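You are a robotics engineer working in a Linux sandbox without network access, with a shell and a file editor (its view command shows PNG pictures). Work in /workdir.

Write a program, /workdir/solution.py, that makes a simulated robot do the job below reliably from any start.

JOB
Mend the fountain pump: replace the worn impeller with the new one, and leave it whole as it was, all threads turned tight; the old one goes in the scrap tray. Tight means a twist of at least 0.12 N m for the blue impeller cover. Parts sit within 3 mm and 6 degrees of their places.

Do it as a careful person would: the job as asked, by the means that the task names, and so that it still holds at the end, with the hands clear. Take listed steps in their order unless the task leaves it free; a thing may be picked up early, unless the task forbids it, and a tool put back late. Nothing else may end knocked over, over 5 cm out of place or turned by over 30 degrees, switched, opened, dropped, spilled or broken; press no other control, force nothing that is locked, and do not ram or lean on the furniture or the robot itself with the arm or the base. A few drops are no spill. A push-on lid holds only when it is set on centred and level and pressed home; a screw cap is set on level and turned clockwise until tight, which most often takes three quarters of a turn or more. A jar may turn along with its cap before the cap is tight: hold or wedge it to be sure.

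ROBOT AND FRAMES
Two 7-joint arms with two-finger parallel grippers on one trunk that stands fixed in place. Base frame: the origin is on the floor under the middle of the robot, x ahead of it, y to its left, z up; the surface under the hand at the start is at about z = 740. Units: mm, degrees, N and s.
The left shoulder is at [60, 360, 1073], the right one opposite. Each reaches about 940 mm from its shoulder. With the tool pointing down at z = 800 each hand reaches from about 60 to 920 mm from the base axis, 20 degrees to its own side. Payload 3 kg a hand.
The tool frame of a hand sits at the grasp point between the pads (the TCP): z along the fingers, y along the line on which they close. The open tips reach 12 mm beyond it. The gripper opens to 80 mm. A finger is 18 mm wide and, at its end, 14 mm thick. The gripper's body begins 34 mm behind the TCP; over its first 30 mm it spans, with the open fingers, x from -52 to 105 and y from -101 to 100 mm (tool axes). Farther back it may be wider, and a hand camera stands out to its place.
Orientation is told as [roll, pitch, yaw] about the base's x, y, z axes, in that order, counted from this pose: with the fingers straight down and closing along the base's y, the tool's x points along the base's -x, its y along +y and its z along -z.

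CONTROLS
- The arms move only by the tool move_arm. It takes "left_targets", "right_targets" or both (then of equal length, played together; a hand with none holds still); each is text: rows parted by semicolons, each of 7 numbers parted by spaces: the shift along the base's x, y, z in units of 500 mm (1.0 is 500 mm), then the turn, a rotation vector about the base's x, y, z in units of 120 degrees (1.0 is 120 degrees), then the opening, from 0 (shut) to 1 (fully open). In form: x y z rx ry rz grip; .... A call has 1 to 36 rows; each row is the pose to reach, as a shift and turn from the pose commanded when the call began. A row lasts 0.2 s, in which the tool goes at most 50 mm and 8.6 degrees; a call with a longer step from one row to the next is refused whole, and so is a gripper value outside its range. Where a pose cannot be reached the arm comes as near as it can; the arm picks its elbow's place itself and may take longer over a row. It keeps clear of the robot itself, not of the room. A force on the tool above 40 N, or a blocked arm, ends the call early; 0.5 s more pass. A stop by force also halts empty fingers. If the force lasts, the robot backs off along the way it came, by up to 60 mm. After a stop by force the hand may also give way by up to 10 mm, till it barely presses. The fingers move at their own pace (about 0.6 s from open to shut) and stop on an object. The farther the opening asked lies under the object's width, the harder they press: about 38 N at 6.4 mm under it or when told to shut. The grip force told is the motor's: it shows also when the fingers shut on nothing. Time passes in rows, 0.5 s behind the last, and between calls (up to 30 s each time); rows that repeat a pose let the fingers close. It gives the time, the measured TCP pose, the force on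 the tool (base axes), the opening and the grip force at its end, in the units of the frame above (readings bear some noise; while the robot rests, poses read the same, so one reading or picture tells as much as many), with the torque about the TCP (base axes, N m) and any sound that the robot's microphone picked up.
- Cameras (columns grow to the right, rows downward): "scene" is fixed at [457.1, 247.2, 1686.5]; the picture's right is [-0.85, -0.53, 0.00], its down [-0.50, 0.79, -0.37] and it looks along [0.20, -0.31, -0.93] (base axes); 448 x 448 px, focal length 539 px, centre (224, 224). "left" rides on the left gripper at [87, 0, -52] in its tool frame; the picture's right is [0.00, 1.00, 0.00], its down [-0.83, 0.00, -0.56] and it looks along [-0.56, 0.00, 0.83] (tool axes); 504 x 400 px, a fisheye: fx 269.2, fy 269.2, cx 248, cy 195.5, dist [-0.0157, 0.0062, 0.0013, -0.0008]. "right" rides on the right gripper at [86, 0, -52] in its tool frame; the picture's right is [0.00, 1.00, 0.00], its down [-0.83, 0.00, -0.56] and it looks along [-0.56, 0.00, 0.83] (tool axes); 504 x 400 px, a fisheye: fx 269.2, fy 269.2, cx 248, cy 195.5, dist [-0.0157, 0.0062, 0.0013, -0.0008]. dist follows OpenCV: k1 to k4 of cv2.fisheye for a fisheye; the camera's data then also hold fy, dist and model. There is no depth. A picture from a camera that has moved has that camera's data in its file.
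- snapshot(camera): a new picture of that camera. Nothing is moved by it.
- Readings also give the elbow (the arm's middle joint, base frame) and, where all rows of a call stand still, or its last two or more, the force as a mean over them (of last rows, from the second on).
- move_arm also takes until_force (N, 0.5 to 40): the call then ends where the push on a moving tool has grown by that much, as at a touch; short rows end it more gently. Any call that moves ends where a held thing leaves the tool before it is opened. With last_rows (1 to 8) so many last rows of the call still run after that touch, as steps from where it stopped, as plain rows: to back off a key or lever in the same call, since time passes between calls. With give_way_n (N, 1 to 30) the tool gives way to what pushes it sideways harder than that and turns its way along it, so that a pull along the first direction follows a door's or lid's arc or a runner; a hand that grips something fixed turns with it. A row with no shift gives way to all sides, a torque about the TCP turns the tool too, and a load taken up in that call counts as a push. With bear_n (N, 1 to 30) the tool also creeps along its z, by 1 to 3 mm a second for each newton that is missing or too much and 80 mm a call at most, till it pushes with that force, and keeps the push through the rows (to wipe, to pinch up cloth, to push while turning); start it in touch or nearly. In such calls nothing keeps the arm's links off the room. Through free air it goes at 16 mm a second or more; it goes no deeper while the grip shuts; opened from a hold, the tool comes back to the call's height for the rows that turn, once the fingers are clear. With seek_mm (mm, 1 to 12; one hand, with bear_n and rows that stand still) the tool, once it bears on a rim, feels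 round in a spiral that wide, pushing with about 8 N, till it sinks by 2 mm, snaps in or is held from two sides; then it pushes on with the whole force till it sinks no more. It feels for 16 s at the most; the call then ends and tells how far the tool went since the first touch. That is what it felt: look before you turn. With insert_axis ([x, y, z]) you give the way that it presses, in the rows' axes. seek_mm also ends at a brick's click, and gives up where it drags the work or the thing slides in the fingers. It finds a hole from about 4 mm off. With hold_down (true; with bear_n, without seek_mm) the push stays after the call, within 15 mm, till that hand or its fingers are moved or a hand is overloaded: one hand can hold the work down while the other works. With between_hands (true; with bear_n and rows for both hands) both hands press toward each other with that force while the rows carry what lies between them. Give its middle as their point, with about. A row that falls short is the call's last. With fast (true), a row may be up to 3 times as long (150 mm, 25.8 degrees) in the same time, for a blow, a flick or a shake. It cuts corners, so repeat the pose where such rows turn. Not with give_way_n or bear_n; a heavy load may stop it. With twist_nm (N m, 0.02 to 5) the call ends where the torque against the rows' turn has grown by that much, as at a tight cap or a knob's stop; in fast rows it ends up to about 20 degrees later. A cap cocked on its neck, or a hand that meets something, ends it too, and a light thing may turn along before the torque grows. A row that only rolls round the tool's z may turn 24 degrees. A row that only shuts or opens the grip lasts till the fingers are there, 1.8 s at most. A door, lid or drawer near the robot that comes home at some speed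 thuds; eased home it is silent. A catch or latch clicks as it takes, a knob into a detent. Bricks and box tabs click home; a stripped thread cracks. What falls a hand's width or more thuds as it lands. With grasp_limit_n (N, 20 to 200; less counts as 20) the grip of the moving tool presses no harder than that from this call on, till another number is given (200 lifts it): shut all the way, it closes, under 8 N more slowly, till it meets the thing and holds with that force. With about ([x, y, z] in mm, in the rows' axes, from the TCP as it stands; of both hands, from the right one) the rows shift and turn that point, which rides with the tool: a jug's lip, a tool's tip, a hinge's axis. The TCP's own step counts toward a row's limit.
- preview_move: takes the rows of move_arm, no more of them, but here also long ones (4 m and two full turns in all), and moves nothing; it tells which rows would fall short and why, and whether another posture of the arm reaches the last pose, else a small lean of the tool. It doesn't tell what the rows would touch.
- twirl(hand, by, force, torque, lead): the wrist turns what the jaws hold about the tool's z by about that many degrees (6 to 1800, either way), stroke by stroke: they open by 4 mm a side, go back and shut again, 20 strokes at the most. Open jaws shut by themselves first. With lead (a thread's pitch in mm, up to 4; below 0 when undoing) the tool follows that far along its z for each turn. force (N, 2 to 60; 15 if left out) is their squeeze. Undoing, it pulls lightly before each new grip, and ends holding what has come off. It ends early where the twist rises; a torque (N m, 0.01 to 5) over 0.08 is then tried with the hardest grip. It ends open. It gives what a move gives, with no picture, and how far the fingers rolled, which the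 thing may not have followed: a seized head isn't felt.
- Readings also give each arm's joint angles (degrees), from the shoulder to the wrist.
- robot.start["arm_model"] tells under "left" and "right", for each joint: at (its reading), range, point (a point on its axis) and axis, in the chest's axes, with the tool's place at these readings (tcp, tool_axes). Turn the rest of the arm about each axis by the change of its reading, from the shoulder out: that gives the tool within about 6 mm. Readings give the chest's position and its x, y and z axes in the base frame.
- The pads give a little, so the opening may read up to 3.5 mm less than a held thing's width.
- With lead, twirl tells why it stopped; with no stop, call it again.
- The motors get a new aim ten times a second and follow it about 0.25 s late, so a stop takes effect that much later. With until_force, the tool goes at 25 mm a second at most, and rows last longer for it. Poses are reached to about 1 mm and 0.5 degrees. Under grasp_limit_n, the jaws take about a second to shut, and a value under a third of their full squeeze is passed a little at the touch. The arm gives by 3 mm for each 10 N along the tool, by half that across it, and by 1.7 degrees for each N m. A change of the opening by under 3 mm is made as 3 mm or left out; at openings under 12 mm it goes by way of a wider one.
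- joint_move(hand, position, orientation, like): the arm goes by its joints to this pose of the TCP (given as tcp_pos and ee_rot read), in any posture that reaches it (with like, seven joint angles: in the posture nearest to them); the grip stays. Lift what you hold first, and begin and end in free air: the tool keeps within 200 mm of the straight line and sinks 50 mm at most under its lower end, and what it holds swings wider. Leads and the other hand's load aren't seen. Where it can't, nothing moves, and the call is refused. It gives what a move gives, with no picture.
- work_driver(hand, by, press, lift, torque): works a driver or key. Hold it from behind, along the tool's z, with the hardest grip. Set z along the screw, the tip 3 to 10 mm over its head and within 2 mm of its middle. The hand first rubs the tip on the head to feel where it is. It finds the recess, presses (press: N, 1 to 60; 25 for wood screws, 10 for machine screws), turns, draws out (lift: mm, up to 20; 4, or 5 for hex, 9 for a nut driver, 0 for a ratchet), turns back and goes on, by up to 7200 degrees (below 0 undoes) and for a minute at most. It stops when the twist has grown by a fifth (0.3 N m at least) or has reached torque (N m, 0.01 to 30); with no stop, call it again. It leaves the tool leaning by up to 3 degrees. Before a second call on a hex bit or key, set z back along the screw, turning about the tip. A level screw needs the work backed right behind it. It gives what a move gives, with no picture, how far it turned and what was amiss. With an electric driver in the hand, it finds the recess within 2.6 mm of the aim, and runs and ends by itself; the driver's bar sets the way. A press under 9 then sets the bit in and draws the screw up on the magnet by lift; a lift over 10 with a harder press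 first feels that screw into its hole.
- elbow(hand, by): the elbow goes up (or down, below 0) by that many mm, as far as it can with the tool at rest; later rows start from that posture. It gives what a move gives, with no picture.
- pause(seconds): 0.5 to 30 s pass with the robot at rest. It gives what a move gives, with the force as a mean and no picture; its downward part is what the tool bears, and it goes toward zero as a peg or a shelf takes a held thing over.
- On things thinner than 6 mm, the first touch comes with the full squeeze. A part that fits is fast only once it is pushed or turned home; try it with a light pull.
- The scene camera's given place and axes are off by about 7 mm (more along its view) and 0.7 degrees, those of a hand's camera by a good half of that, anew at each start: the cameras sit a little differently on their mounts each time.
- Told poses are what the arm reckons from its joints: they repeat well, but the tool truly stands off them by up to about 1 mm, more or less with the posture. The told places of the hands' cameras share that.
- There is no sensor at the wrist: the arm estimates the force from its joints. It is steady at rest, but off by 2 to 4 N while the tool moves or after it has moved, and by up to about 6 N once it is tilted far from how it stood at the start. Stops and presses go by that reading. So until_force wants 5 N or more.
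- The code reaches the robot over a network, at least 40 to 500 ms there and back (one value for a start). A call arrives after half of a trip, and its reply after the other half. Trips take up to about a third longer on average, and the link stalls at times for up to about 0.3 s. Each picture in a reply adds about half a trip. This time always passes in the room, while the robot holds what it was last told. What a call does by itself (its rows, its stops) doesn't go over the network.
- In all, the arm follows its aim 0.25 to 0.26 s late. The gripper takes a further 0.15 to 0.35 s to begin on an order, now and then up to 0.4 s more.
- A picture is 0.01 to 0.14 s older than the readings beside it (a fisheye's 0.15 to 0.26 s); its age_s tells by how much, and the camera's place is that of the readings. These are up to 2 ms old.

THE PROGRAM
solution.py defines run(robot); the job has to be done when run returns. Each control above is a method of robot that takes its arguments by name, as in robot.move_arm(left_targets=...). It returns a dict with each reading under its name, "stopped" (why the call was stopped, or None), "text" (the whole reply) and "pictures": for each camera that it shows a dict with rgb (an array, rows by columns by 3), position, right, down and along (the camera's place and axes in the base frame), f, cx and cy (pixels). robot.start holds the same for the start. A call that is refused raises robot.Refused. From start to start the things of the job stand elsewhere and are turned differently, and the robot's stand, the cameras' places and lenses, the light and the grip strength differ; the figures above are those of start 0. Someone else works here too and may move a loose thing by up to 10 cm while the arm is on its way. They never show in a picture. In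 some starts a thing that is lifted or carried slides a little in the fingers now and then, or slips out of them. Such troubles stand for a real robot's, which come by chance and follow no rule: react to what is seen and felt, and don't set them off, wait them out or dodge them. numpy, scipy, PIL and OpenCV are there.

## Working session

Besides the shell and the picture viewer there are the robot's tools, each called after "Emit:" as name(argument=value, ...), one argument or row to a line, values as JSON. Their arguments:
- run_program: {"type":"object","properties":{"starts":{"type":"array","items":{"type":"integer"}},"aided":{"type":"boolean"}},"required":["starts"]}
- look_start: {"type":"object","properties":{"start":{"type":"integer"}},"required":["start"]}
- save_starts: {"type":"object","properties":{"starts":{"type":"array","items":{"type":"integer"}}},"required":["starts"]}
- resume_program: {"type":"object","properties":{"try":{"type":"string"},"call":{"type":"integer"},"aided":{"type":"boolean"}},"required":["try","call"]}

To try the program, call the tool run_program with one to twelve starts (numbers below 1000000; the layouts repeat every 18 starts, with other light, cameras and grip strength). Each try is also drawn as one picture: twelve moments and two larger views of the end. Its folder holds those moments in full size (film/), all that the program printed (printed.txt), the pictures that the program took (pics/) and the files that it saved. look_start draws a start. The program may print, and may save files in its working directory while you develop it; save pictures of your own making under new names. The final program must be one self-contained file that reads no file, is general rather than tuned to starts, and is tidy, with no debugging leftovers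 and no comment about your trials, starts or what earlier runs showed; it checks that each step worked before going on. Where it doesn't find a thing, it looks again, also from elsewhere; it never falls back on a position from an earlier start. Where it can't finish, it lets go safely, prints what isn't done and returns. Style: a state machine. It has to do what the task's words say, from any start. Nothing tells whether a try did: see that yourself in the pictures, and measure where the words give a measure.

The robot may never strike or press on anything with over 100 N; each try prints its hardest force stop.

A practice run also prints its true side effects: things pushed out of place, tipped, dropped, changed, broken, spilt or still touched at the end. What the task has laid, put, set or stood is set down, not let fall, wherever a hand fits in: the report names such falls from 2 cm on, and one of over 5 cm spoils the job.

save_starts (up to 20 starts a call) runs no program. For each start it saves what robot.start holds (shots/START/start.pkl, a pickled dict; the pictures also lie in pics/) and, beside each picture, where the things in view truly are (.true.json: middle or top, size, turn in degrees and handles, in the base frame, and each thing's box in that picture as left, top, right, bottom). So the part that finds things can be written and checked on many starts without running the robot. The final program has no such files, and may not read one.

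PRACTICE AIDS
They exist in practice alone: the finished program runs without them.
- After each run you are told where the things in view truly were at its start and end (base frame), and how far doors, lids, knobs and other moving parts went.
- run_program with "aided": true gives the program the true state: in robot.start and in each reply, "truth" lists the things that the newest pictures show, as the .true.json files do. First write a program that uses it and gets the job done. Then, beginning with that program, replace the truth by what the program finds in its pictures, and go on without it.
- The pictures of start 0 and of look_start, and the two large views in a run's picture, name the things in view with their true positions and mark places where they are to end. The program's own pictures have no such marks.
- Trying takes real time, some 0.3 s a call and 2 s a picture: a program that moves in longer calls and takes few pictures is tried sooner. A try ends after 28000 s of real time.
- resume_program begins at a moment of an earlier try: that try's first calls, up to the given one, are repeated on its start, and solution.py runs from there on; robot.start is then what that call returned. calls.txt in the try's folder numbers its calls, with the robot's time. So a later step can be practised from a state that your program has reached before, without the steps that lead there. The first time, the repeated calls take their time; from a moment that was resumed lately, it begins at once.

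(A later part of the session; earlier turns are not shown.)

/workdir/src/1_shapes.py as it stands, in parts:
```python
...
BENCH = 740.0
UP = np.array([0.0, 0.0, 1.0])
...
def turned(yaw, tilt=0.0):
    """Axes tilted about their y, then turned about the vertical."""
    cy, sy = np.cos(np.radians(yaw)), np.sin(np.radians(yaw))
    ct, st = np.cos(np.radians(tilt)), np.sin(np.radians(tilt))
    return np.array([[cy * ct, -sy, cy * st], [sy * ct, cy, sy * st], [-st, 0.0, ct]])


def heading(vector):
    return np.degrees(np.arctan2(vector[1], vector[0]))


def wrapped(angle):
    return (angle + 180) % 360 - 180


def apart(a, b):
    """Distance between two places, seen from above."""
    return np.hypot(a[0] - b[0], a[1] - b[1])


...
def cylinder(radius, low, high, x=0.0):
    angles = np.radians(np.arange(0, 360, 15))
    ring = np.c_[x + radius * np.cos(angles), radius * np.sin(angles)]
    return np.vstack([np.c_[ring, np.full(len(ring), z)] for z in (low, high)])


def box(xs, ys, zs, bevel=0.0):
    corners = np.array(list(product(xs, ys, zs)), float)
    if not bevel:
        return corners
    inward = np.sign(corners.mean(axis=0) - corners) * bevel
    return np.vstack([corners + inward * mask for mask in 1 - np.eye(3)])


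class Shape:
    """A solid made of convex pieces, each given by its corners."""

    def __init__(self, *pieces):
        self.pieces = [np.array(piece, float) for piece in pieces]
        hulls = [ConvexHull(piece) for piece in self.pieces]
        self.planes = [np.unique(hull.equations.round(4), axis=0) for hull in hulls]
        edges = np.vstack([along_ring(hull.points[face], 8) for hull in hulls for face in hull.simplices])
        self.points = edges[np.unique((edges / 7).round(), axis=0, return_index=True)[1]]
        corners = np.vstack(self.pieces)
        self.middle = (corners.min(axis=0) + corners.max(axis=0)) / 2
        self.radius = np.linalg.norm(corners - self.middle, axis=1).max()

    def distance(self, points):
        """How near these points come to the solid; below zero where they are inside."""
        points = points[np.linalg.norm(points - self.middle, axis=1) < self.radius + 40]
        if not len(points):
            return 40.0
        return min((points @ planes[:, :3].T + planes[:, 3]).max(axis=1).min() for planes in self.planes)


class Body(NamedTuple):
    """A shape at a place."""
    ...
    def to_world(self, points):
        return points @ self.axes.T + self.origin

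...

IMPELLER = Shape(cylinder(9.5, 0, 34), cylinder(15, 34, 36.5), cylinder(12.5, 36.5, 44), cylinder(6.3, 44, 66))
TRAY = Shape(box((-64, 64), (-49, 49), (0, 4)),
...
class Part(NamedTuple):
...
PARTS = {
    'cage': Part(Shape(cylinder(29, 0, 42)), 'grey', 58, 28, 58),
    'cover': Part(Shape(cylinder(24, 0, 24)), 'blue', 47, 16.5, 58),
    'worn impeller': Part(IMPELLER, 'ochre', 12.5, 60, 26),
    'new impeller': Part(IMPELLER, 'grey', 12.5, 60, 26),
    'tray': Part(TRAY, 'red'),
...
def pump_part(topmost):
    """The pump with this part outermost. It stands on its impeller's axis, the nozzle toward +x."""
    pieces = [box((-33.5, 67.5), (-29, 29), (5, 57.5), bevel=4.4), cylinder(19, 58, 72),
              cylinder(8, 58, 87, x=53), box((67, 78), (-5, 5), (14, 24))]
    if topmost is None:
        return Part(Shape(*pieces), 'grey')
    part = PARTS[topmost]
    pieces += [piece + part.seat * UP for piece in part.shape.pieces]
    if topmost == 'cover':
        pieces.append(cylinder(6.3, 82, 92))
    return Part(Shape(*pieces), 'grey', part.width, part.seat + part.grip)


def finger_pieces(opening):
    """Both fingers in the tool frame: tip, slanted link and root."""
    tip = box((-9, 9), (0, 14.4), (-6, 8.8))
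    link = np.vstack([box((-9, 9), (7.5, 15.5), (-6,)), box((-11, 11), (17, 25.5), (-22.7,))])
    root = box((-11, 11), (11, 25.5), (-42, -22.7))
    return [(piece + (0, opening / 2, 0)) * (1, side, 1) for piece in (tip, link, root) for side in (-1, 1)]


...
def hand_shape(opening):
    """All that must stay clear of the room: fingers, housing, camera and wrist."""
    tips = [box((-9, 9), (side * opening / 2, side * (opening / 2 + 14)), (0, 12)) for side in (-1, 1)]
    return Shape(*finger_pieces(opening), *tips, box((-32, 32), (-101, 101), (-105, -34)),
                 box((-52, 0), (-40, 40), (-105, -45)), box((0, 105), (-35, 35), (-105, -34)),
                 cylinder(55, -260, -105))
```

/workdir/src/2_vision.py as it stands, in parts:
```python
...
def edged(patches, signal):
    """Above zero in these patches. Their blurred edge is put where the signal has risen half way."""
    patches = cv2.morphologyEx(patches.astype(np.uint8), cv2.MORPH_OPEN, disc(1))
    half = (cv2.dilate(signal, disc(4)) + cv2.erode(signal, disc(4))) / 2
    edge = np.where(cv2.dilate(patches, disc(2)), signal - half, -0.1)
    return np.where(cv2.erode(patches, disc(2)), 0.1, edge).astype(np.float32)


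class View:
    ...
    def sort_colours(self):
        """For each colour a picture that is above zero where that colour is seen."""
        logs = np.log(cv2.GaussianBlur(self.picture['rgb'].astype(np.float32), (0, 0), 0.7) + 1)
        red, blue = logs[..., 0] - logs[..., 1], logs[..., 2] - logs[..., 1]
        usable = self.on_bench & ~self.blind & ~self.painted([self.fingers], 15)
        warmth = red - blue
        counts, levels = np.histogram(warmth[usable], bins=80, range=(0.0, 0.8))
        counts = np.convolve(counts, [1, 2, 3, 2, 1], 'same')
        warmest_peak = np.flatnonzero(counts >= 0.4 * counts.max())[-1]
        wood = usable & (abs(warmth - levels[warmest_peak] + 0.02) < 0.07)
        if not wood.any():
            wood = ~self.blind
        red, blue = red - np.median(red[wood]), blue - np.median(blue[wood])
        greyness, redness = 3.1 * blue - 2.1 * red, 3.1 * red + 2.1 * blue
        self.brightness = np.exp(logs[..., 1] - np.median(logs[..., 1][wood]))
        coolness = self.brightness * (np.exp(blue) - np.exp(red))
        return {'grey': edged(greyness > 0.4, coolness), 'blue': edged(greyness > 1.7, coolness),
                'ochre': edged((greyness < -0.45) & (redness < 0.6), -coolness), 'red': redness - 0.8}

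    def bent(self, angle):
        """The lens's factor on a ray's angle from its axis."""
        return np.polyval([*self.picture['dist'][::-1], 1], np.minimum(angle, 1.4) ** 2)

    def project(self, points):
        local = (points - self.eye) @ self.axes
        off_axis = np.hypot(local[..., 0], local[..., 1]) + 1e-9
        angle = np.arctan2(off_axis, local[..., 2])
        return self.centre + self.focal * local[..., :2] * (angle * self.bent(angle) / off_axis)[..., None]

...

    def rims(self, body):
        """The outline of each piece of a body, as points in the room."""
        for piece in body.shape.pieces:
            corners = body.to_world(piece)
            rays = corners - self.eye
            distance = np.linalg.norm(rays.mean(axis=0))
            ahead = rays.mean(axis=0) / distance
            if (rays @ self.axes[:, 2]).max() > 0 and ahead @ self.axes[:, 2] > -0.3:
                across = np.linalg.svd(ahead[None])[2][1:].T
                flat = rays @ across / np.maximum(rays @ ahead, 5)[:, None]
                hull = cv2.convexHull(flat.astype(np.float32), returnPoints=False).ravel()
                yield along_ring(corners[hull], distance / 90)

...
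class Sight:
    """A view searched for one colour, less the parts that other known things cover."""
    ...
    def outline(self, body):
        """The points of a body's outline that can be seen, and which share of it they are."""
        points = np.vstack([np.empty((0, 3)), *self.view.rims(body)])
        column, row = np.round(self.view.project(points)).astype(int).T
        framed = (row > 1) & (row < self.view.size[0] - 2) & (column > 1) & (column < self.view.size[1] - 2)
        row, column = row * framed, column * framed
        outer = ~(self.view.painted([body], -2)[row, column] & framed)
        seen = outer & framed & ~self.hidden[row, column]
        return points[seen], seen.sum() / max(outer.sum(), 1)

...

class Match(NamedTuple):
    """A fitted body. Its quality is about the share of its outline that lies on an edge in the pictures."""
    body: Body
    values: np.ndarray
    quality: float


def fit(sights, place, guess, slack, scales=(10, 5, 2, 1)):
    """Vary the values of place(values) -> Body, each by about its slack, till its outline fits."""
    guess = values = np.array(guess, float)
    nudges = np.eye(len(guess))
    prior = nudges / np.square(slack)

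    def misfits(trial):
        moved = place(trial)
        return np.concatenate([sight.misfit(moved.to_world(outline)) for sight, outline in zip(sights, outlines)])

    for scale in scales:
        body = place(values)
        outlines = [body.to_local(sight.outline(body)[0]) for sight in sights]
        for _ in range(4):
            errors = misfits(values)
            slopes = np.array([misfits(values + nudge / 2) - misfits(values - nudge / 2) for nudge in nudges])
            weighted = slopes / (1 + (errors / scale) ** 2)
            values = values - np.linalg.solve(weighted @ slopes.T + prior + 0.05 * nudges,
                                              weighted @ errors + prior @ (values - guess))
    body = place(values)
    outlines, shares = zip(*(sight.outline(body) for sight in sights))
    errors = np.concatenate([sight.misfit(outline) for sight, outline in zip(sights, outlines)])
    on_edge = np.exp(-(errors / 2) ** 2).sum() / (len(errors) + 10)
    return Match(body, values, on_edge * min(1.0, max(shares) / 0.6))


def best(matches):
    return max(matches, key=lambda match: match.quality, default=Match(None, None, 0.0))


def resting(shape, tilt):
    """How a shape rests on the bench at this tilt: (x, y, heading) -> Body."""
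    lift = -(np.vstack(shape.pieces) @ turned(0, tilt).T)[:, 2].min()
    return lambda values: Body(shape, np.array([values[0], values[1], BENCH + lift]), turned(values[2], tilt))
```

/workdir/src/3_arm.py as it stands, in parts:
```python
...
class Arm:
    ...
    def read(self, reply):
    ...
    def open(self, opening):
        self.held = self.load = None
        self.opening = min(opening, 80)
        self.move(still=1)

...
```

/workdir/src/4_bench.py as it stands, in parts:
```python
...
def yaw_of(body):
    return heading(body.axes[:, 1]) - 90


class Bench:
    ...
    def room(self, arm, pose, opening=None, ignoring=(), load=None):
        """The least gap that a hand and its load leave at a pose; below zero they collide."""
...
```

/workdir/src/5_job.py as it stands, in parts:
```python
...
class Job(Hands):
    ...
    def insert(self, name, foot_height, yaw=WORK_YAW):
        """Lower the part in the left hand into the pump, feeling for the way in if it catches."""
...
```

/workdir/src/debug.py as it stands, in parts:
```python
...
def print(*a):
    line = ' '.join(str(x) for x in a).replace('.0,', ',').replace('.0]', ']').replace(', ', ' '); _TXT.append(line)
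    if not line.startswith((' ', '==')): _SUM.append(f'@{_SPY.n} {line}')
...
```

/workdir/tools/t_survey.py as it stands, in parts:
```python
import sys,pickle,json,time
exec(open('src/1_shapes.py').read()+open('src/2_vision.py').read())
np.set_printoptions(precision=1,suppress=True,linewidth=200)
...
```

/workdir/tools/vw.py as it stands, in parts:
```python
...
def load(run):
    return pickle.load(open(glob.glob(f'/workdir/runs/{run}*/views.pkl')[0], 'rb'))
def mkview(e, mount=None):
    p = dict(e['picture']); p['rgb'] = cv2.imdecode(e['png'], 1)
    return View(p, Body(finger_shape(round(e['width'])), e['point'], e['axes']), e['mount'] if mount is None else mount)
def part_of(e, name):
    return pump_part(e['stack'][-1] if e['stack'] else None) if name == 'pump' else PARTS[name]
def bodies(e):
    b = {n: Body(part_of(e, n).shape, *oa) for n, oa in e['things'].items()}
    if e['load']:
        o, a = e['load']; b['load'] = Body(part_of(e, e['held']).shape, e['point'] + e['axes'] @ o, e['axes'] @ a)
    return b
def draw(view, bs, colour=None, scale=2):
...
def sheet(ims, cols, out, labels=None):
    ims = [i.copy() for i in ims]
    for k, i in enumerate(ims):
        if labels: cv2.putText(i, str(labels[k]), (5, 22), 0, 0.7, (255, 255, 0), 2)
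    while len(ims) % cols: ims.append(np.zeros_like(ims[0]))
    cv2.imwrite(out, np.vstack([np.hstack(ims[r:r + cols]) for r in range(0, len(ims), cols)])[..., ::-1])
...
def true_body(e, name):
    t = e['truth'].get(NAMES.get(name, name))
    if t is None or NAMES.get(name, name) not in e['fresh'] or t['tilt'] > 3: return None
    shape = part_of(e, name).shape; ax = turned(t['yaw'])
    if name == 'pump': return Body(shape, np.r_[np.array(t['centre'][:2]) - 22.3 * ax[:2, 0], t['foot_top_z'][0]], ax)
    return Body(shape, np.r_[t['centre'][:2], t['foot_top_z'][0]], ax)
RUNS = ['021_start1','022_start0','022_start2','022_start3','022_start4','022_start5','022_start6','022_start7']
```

```bash
cd /workdir; python3 - <<'E'
p='src/1_shapes.py'; s=open(p).read()
s=s.replace('''    """A solid made of convex pieces, each given by its corners."""

    def __init__(self, *pieces):
        self.pieces = [np.array(piece, float) for piece in pieces]
''','''    """A solid made of convex pieces, each given by its corners. Faint pieces show no sure edge in a picture."""

    def __init__(self, *pieces, faint=()):
        self.pieces = [np.array(piece, float) for piece in (*pieces, *faint)]
        self.clear_pieces = self.pieces[:len(pieces)]
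''')
s=s.replace("IMPELLER = Shape(cylinder(9.5, 0, 34), cylinder(15, 34, 36.5), cylinder(12.5, 36.5, 44), cylinder(6.3, 44, 66))",
"MAGNET = cylinder(9.5, 0, 34)\nROTOR = cylinder(15, 34, 36.5), cylinder(12.5, 36.5, 44), cylinder(6.3, 44, 66)")
s=s.replace("Part(IMPELLER, 'ochre'","Part(Shape(MAGNET, *ROTOR), 'ochre'").replace("Part(IMPELLER, 'grey'","Part(Shape(*ROTOR, faint=[MAGNET]), 'grey'")
a=s.index("    pieces = [box((-33.5"); b=s.index("def finger_pieces")
s=s[:a]+'''    walls = [box((-33.5, 67.5), (-29, 29), (5, 52), bevel=4.4), box((67, 78), (-5, 5), (14, 24))]
    pieces = [box((-33.5, 67.5), (-29, 29), (44, 57.5), bevel=4.4), cylinder(19, 58, 72), cylinder(8, 58, 87, x=53)]
    if topmost is None:
        return Part(Shape(*pieces, faint=walls), 'grey')
    part = PARTS[topmost]
    pieces += [piece + part.seat * UP for piece in part.shape.pieces]
    if topmost == 'cover':
        pieces.append(cylinder(6.3, 82, 92))
    return Part(Shape(*pieces, faint=walls), 'grey', part.width, part.seat + part.grip)


'''+s[b:]
open(p,'w').write(s)
p='src/2_vision.py'; s=open(p).read()
s=s.replace('''        self.brightness = np.exp(logs[..., 1] - np.median(logs[..., 1][wood]))
        coolness = self.brightness * (np.exp(blue) - np.exp(red))
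        return {'grey': edged(greyness > 0.4, coolness), 'blue': edged(greyness > 1.7, coolness),
                'ochre': edged((greyness < -0.45) & (redness < 0.6), -coolness), 'red': redness - 0.8}
''','''        brightness = np.exp(logs[..., 1] - np.median(logs[..., 1][wood]))
        coolness = brightness * (np.exp(blue) - np.exp(red))
        grey = edged(greyness > 0.4, coolness)
        return {'grey': grey, 'grey or dark': np.maximum(grey, edged(brightness < 0.5, -brightness)),
                'pale': edged((greyness > 0.4) & (greyness < 1.7) & (brightness > 0.7), coolness),
                'black': edged(brightness < 0.25, -brightness), 'blue': edged(greyness > 1.7, coolness),
                'ochre': edged((greyness < -0.45) & (redness < 0.6), -coolness), 'red': redness - 0.8}
''')
s=s.replace('''    def rims(self, body):
        """The outline of each piece of a body, as points in the room."""
        for piece in body.shape.pieces:''','''    def rims(self, body, pieces=None):
        """The outline of each piece of a body, as points in the room."""
        for piece in pieces or body.shape.pieces:''')
s=s.replace("*self.view.rims(body)])","*self.view.rims(body, body.shape.clear_pieces)])")
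a=s.index("class Match"); b=s.index("def fit(")
s=s[:a]+'''class Match(NamedTuple):
    """A fitted body."""
    body: Body
    values: np.ndarray
    agreement: float    # the share of its outline in view that lies on an edge in the pictures
    in_view: float      # the share of its outline that is in view

    @property
    def quality(self):
        return self.agreement * min(1.0, self.in_view / 0.6)


'''+s[b:]
s=s.replace("""    on_edge = np.exp(-(errors / 2) ** 2).sum() / (len(errors) + 10)
    return Match(body, values, on_edge * min(1.0, max(shares) / 0.6))""","""    return Match(body, values, np.exp(-(errors / 2) ** 2).sum() / (len(errors) + 6), max(shares))""")
s=s.replace("Match(None, None, 0.0)","Match(None, None, 0.0, 0.0)")
open(p,'w').write(s)
E
cat > tools/t_track.py <<'E'
import sys; sys.path.insert(0,'/workdir/tools')
from vw import *
import collections
res=collections.defaultdict(list); rng=np.random.default_rng(0)
def calib(v):
    s,f=Sight(v,'grey or dark'),v.fingers
    return best(fit([s], lambda error: f._replace(origin=f.to_world(-error)), g, 8) for g in product((-6,6),(0,),(-6,6)))
def mounts(log):
    ms={e['side']:calib(mkview(e,np.zeros(3))) for e in log if e['caller']=='calibrate'}
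    return ms
def sights(e,v,name,colour):
    bs=bodies(e); alike=[b for n,b in bs.items() if n not in(name,'load','tray') and (colour=='grey' or n in ('pump',))]
    hands=[Body(hand_shape(round(w)),p,a) for s,p,a,w in e['hands'] if s!=e['side']]
    return Sight(v,colour,[v.fingers,*alike,*hands])
if __name__=='__main__':
  for run in RUNS:
    log=load(run); ms=mounts(log); print(run,[(m.values,round(m.quality,2)) for m in ms.values()])
    for i,e in enumerate(log):
        if e['caller'] not in('close_in','park','shift_pump'): continue
        name=min([n for n in e['things'] if n not in('tray','leaflet')],key=lambda n:apart(e['things'][n][0],e['point']))
        b=true_body(e,name)
        if b is None: continue
        v=mkview(e,ms[e['side']].values); part=part_of(e,name); s=[sights(e,v,name,part.colour)]
        h=int(round((e['point'][2]-BENCH-part.grip)/22)); 
        m=fit(s,resting(part.shape,0),(*(b.origin[:2]+rng.normal(0,3,2)),yaw_of(b)),(20,20,20))
        err=(m.body.origin-b.origin)@turned(heading(e['axes'][:,1])-90)
        a=rng.uniform(0,6.28); off=rng.uniform(30,100)*np.array([np.cos(a),np.sin(a)])
        n=fit(s,resting(part.shape,0),(*(b.origin[:2]+off),yaw_of(b)),(20,20,20)); wrong=apart(n.body.origin,b.origin)>6
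        res[name,h].append([err[0],err[1],wrapped(m.values[2]-yaw_of(b)),m.agreement,m.in_view,n.agreement*wrong,n.quality*wrong])
        if m.quality<.5 or apart(err,(0,0))>2.5: print('  ',i,name,h,err[:2],round(m.agreement,2),round(m.in_view,2))
  np.set_printoptions(precision=2)
  for k,a in sorted(res.items()): a=np.array(a); print(k,len(a),'mean',a.mean(0)[:5],'sd',a.std(0)[:3],'min',a.min(0)[3:5],'neg',a.max(0)[5:])
E
python3 tools/t_track.py
```

```text
021_start1 [(array([ 6.8,  0.1, -9.5]), np.float32(0.76)), (array([ 5.3, -3.5, -3.5]), np.float64(0.7))]
   4 pump 3 [ 3.9 -2.1] 0.61 1.0
   5 pump 1 [ 5.2 -2.3] 0.48 1.0
   6 pump 0 [11.7 -4.3] 0.38 1.0
   8 pump 3 [ 3.1 -1.2] 0.6 1.0
   26 new impeller 3 [-2.9  0.3] 0.8 1.0
   28 new impeller 0 [-2.7  0.6] 0.68 0.64
022_start0 [(array([-2.4, -2.1, -6.7]), np.float32(0.71)), (array([ 2.6, -1.7, -7.8]), np.float32(0.7))]
   4 pump 3 [ 5.  -0.2] 0.52 1.0
   5 pump 1 [ 8.5 -1.8] 0.38 1.0
   6 pump 0 [ 1.5 -0.2] 0.35 1.0
   8 pump 3 [ 4.5 -0. ] 0.54 1.0
   51 pump 3 [ 5.4 -0.7] 0.51 1.0
   52 pump 1 [ 7.2 -1.9] 0.32 1.0
   53 pump 0 [13.9 -3.8] 0.37 1.0
   55 pump 3 [4.9 0.1] 0.53 1.0
022_start2 [(array([-3.8, -2.2,  4.1]), np.float64(0.57)), (array([-0.1,  1.8, -2.5]), np.float64(0.68))]
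   4 pump 3 [3.8 0.1] 0.5 1.0
   8 pump 3 [ 4.6 -0.8] 0.5 1.0
022_start3 [(array([-1.2,  2.9,  4.7]), np.float64(0.62)), (array([-0.2, -0.1, -6.2]), np.float32(0.69))]
   4 pump 3 [ 3.9 -1.4] 0.63 1.0
   5 pump 1 [ 3.7 -1.7] 0.34 1.0
   6 pump 0 [-0.7 -0.2] 0.43 0.83
   8 pump 3 [ 3.8 -1.2] 0.6 1.0
022_start4 [(array([-1.7, -1.1,  2.4]), np.float64(0.68)), (array([-1.6,  1.5, -0.6]), np.float64(0.69))]
   4 pump 3 [ 3.5 -0.6] 0.66 1.0
   5 pump 1 [ 7.2 -1.3] 0.43 1.0
   6 pump 0 [ 4.5 -2.1] 0.36 0.86
   8 pump 3 [3.9 0. ] 0.55 1.0
   27 new impeller 1 [-1.3 -0.1] 0.46 1.0
   28 new impeller 0 [-1.5 -0.3] 0.41 1.0
022_start5 [(array([-1.7, -0.2, -4.1]), np.float32(0.75)), (array([ 0. ,  1.1, -0.2]), np.float64(0.68))]
   4 pump 3 [3.4 0.2] 0.6 1.0
   47 pump 3 [ 3.1 -1.9] 0.72 1.0
   48 pump 1 [ 6.6 -2.5] 0.57 1.0
   49 pump 0 [12.5 -4.4] 0.5 0.94
   51 pump 3 [ 2.2 -1.9] 0.72 1.0
022_start6 [(array([ 1.8,  3.7, -7. ]), np.float32(0.71)), (array([10.5, -4.2, -8.2]), np.float32(0.75))]
   4 pump 3 [ 3.8 -1.4] 0.71 1.0
   5 pump 1 [ 6.9 -2.2] 0.5 1.0
   6 pump 0 [11.6 -3.9] 0.49 1.0
   8 pump 3 [ 3.1 -0.7] 0.64 1.0
   46 pump 3 [2.8 2. ] 0.71 1.0
   47 pump 1 [6.9 2.1] 0.56 1.0
   48 pump 0 [8.7 3.6] 0.52 0.9
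   50 pump 3 [3.4 0.4] 0.75 1.0
022_start7 [(array([-1.8,  4.2,  1.4]), np.float64(0.67)), (array([-1.6, -0.1,  2.7]), np.float64(0.63))]
   4 pump 3 [ 3.3 -0.9] 0.5 1.0
   8 pump 3 [ 4.7 -1.6] 0.51 1.0
   46 pump 3 [ 5.4 -1.7] 0.62 1.0
   47 pump 1 [12.8 -2.2] 0.47 0.98
   48 pump 0 [-1.5  0.9] 0.23 0.8
   50 pump 3 [ 4.1 -2.6] 0.69 1.0
('cage', 0) 6 mean [0.21 0.09 1.09 0.83 0.88] sd [0.38 0.8  3.21] min [0.8  0.72] neg [0.28 0.26]
('cage', 1) 6 mean [-0.24  0.04 -1.59  0.84  1.  ] sd [0.51 0.86 2.68] min [0.81 1.  ] neg [0.35 0.15]
('cage', 3) 15 mean [-0.76 -0.28 -0.62  0.83  1.  ] sd [0.51 0.6  2.7 ] min [0.75 1.  ] neg [0.1 0.1]
('cover', 0) 7 mean [ 0.84 -0.08  1.63  0.79  1.  ] sd [0.7  0.6  4.31] min [0.59 1.  ] neg [0.35 0.24]
('cover', 1) 7 mean [ 0.45 -0.18  2.16  0.76  1.  ] sd [0.46 0.61 4.15] min [0.58 1.  ] neg [0.15 0.15]
('cover', 3) 16 mean [-0.16 -0.28 -0.99  0.74  1.  ] sd [0.52 0.59 6.26] min [0.58 1.  ] neg [0.13 0.13]
('new impeller', 0) 10 mean [-0.71  0.11  0.38  0.66  0.91] sd [1.05 0.54 2.87] min [0.41 0.64] neg [0.28 0.28]
('new impeller', 1) 10 mean [-0.92  0.12 -3.97  0.68  0.96] sd [0.75 0.6  7.22] min [0.46 0.78] neg [0.26 0.18]
('new impeller', 3) 12 mean [-1.17 -0.19 -0.6   0.75  0.98] sd [0.92 0.72 4.44] min [0.56 0.72] neg [0.21 0.21]
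('pump', 0) 12 mean [ 5.1  -1.3  -1.85  0.44  0.86] sd [5.87 2.36 4.66] min [0.23 0.66] neg [0.51 0.51]
('pump', 1) 12 mean [ 5.29 -1.29 -0.73  0.47  0.95] sd [3.93 1.22 2.64] min [0.32 0.75] neg [0.48 0.12]
('pump', 3) 24 mean [ 3.82 -0.77  0.13  0.6   1.  ] sd [0.86 0.99 1.25] min [0.5 1. ] neg [0.23 0.21]
('worn impeller', 0) 6 mean [-0.36 -0.1   2.75  0.74  1.  ] sd [0.82 0.37 2.36] min [0.72 1.  ] neg [0.21 0.21]
('worn impeller', 1) 6 mean [-0.62 -0.05  0.71  0.78  1.  ] sd [0.76 0.33 1.34] min [0.76 1.  ] neg [0.12 0.12]
('worn impeller', 3) 14 mean [-1.14 -0.31 -0.13  0.82  1.  ] sd [0.74 0.5  3.47] min [0.8 1. ] neg [0. 0.]
```

```bash
cd /workdir; cat > /tmp/a.py <<'E'
import sys; sys.path.insert(0,'/workdir/tools')
from t_track import *
ims=[]
for run,ids in (('022_start0',(2,3,4,5)),('022_start6',(2,3,4,5))):
    log=load(run); ms=mounts(log)
    for i in ids:
        e=log[i]; v=mkview(e,ms[e['side']].values); b=true_body(e,'pump'); s=sights(e,v,'pump','grey')
        k=8 if i<4 else 4 if i==4 else 3
        v.picture['rgb']=np.clip((v.picture['rgb']/255.)**0.6*1.25*255,0,255).astype(np.uint8)
        im=draw(v,[],'grey',k)
        for u,w in v.project(s.outline(b)[0]): cv2.circle(im,(int((u+.5)*k),int((w+.5)*k)),2,(0,255,0),-1)
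        c=((v.project(b.to_world(np.array([10,0,55])))+.5)*k).astype(int)
        im=cv2.copyMakeBorder(im,400,400,400,400,0)[c[1]+400-350:c[1]+400+350,c[0]+400-280:c[0]+400+280]; ims.append(cv2.resize(im,None,fx=.85,fy=.85,interpolation=cv2.INTER_AREA))
sheet(ims,4,'/workdir/view/v.png')
E
python3 /tmp/a.py
```

```text
(no output)
```

View /workdir/view/v.png

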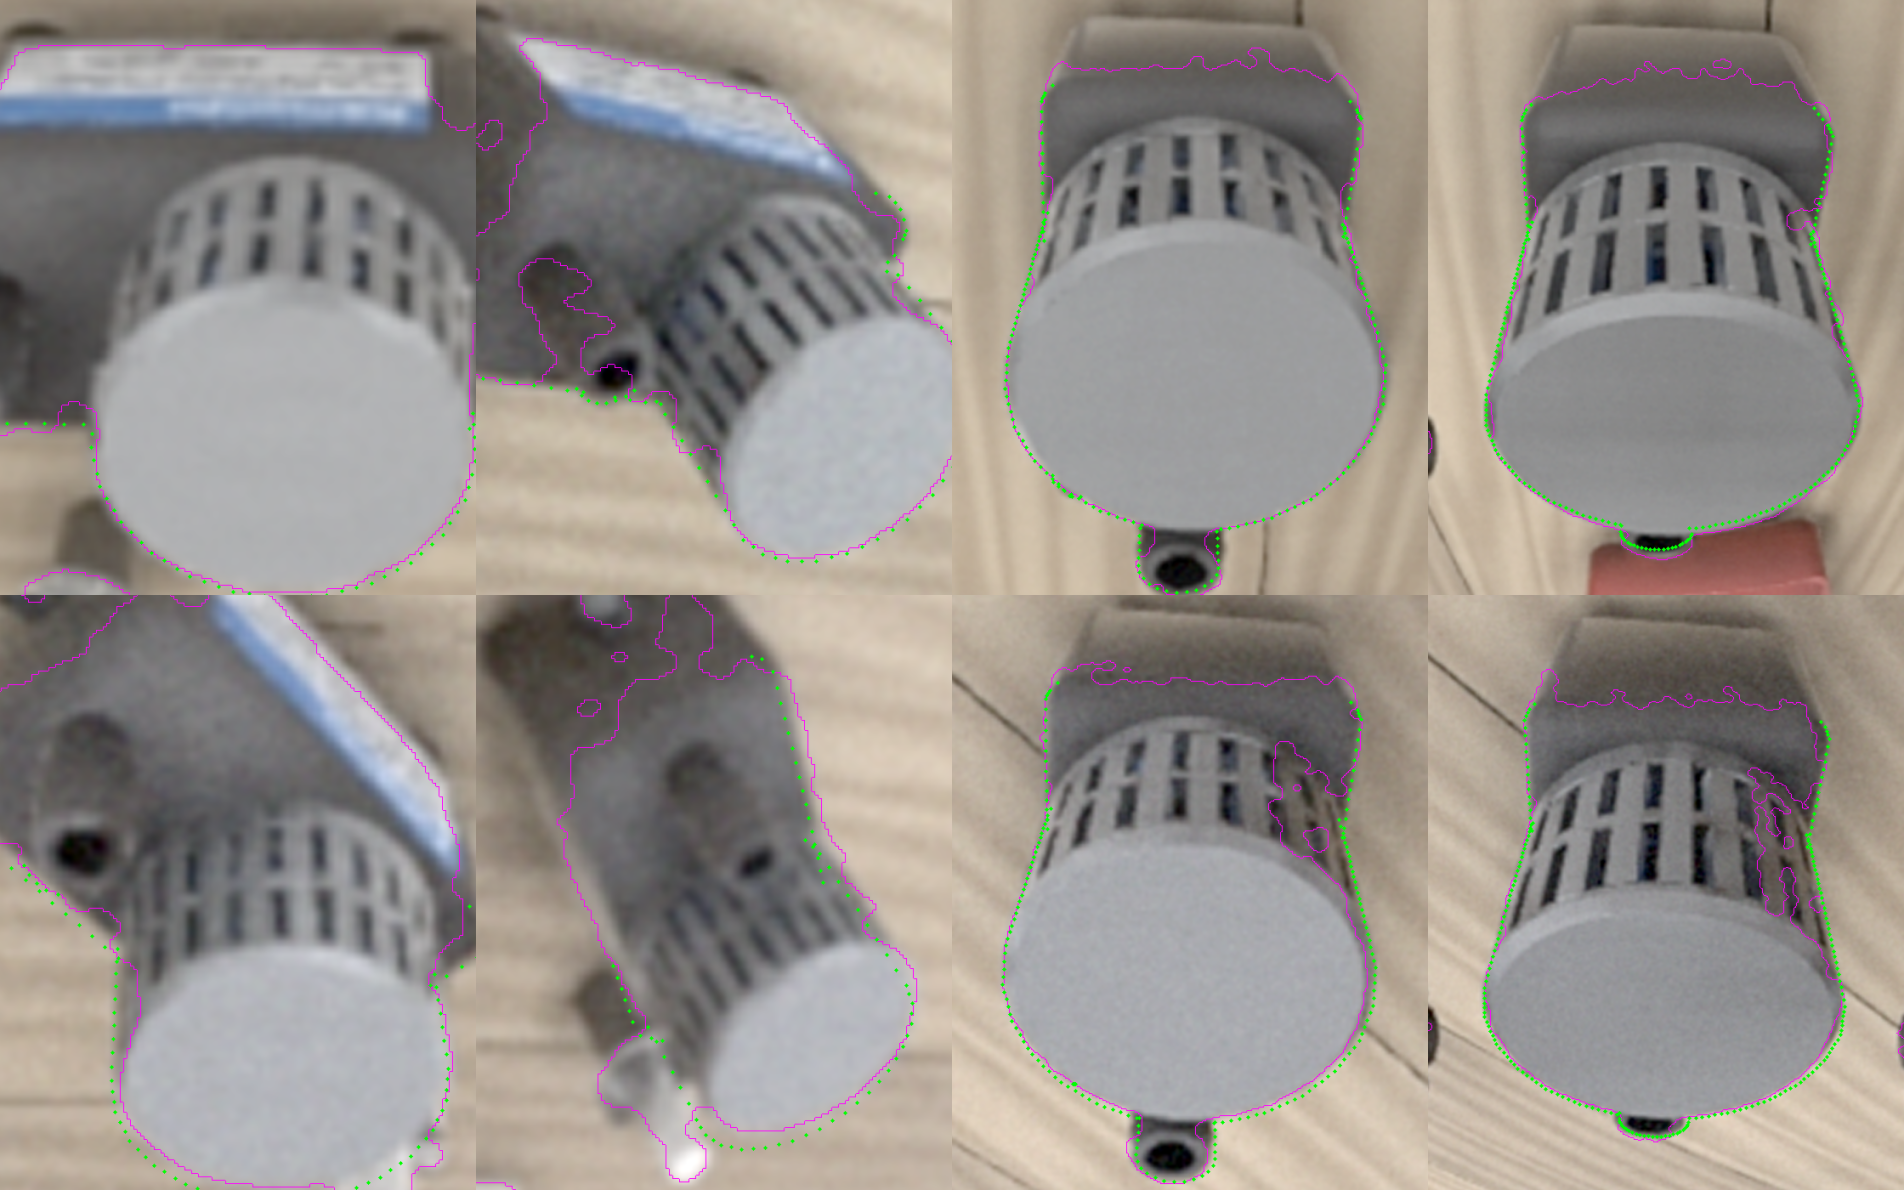

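```bash
cd /workdir; sed -i 's/(-29, 29), (5, 52), bevel=4.4)/(-29, 29), (0, 52), bevel=4.4)/' src/1_shapes.py; python3 tools/t_track.py | grep pump; cat > tools/t_mark.py <<'E'
import sys; sys.path.insert(0,'/workdir/tools')
from t_track import *
STEM=Shape(cylinder(6.3,78,92),faint=[cylinder(15,60,72),cylinder(6.3,70,80)])
M={'cage':(Shape(cylinder(29,96,100),faint=[cylinder(29,58,97)]),'pale'),'cover':(Shape(cylinder(24,58,82)),'blue'),'worn impeller':(STEM,'ochre'),'new impeller':(STEM,'pale'),None:(Shape(cylinder(15.5,71.9,72)),'black')}
for run in RUNS:
    log=load(run); ms=mounts(log); ids=[i for i,e in enumerate(log) if e['caller']=='measure_pump']
    for i in ids[::2]:
        e=log[i]; vs=[mkview(x,ms['left'].values) for x in log[i:i+2]]; top=(e['stack'] or [None])[-1]
        b=true_body(e,top) if top else None
        b=b or true_body(e,'pump'); out={}
        for n,(shape,colour) in M.items():
            hands=[Body(hand_shape(round(w)),p,a) for s,p,a,w in e['hands'] if s!=e['side']] if colour=='pale' else []
            ss=[Sight(v,colour,[v.fingers,*hands]) for v in vs]
            out[n]=fit(ss,lambda p:Body(shape,p,np.eye(3)),np.r_[b.origin[:2]+rng.normal(0,2,2),BENCH],(6,6,3),(5,2,1))
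        m=out.pop(top); res[top].append([*(m.values-np.r_[b.origin[:2],BENCH]),m.agreement,m.in_view,*[x.quality for x in out.values()]])
np.set_printoptions(precision=2)
for k,a in res.items(): a=np.array(a); print(k,len(a),'mean',a.mean(0)[:5],'sd',a.std(0)[:3],'min',a.min(0)[3:5],'neg',a.max(0)[5:])
E
python3 tools/t_mark.py
```

```text
   51 pump 3 [-2.7 -0.5] 0.73 1.0
   46 pump 3 [-2.4  1. ] 0.85 1.0
   48 pump 0 [-4.3  1.9] 0.32 0.62
('pump', 0) 12 mean [ 0.01 -0.13 -0.4   0.68  0.81] sd [1.59 0.74 2.86] min [0.32 0.58] neg [0.55 0.15]
('pump', 1) 12 mean [-0.28 -0.34 -0.09  0.71  0.92] sd [1.12 0.48 0.82] min [0.6 0.7] neg [0.16 0.16]
('pump', 3) 24 mean [-1.23 -0.44 -0.29  0.79  1.  ] sd [0.75 0.53 0.86] min [0.68 1.  ] neg [0.32 0.27]
cage 8 mean [-0.34  0.26 -0.87  0.91  0.74] sd [0.41 0.45 0.38] min [0.85 0.68] neg [0.08 0.27 0.46 0.28]
cover 14 mean [-0.36 -0.07 -0.69  0.86  1.  ] sd [0.67 0.43 0.5 ] min [0.82 1.  ] neg [0.25 0.76 0.77 0.27]
worn impeller 8 mean [-0.37  0.23 -0.78  0.81  1.  ] sd [0.56 0.45 0.37] min [0.77 1.  ] neg [0.   0.09 0.   0.54]
None 8 mean [-0.36  2.24  2.28  0.61  1.  ] sd [0.62 0.43 0.47] min [0.58 1.  ] neg [0.   0.08 0.38 0.  ]
new impeller 6 mean [-0.35  0.41 -0.61  0.79  0.6 ] sd [0.49 0.28 0.45] min [0.77 0.48] neg [0.03 0.1  0.33 0.53]
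```

```bash
cd /workdir; cat > /tmp/a.py <<'E'
import sys; sys.path.insert(0,'/workdir/tools')
from t_track import *
data=[]
for run in RUNS:
    log=load(run); ms=mounts(log); ids=[i for i,e in enumerate(log) if e['caller']=='measure_pump' and not e['stack']]
    i=ids[0]; data.append(([mkview(x,ms['left'].values) for x in log[i:i+2]],true_body(log[i],'pump')))
np.set_printoptions(precision=2)
for r in (15.5,16.5,17,17.5,18):
    shape=Shape(cylinder(r,71.9,72)); a=[]
    for vs,b in data:
        m=fit([Sight(v,'black',[v.fingers]) for v in vs],lambda p:Body(shape,p,np.eye(3)),np.r_[b.origin[:2]+rng.normal(0,2,2),BENCH],(6,6,3),(5,2,1))
        a.append([*(m.values-np.r_[b.origin[:2],BENCH]),m.agreement])
    print(r,np.mean(a,0),np.std(a,0),np.min(a,0)[3])
shape=Shape(cylinder(16.5,71.9,72)); ims=[]
for vs,b in data[:4]:
    for v in vs:
        v.picture['rgb']=np.clip((v.picture['rgb']/255.)**0.6*1.6*255,0,255).astype(np.uint8)
        ims.append(draw(v,[Body(shape,b.origin,np.eye(3))],'black',4)[590:950,810:1170])
sheet(ims,4,'/workdir/view/v.png')
E
python3 /tmp/a.py
```

```text
15.5 [-0.36  2.24  2.28  0.61] [0.62 0.43 0.47 0.02] 0.5824341177940369
16.5 [-0.43  0.85  0.28  0.82] [0.66 0.44 0.46 0.02] 0.7672111988067627
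17 [-0.48  0.53  0.12  0.78] [0.69 0.45 0.54 0.03] 0.7226048111915588
17.5 [-0.61  0.12 -0.34  0.63] [0.82 0.45 0.46 0.04] 0.5807569622993469
18 [-0.09 -0.66 -2.17  0.5 ] [1.06 0.42 0.86 0.06] 0.42704662680625916
```

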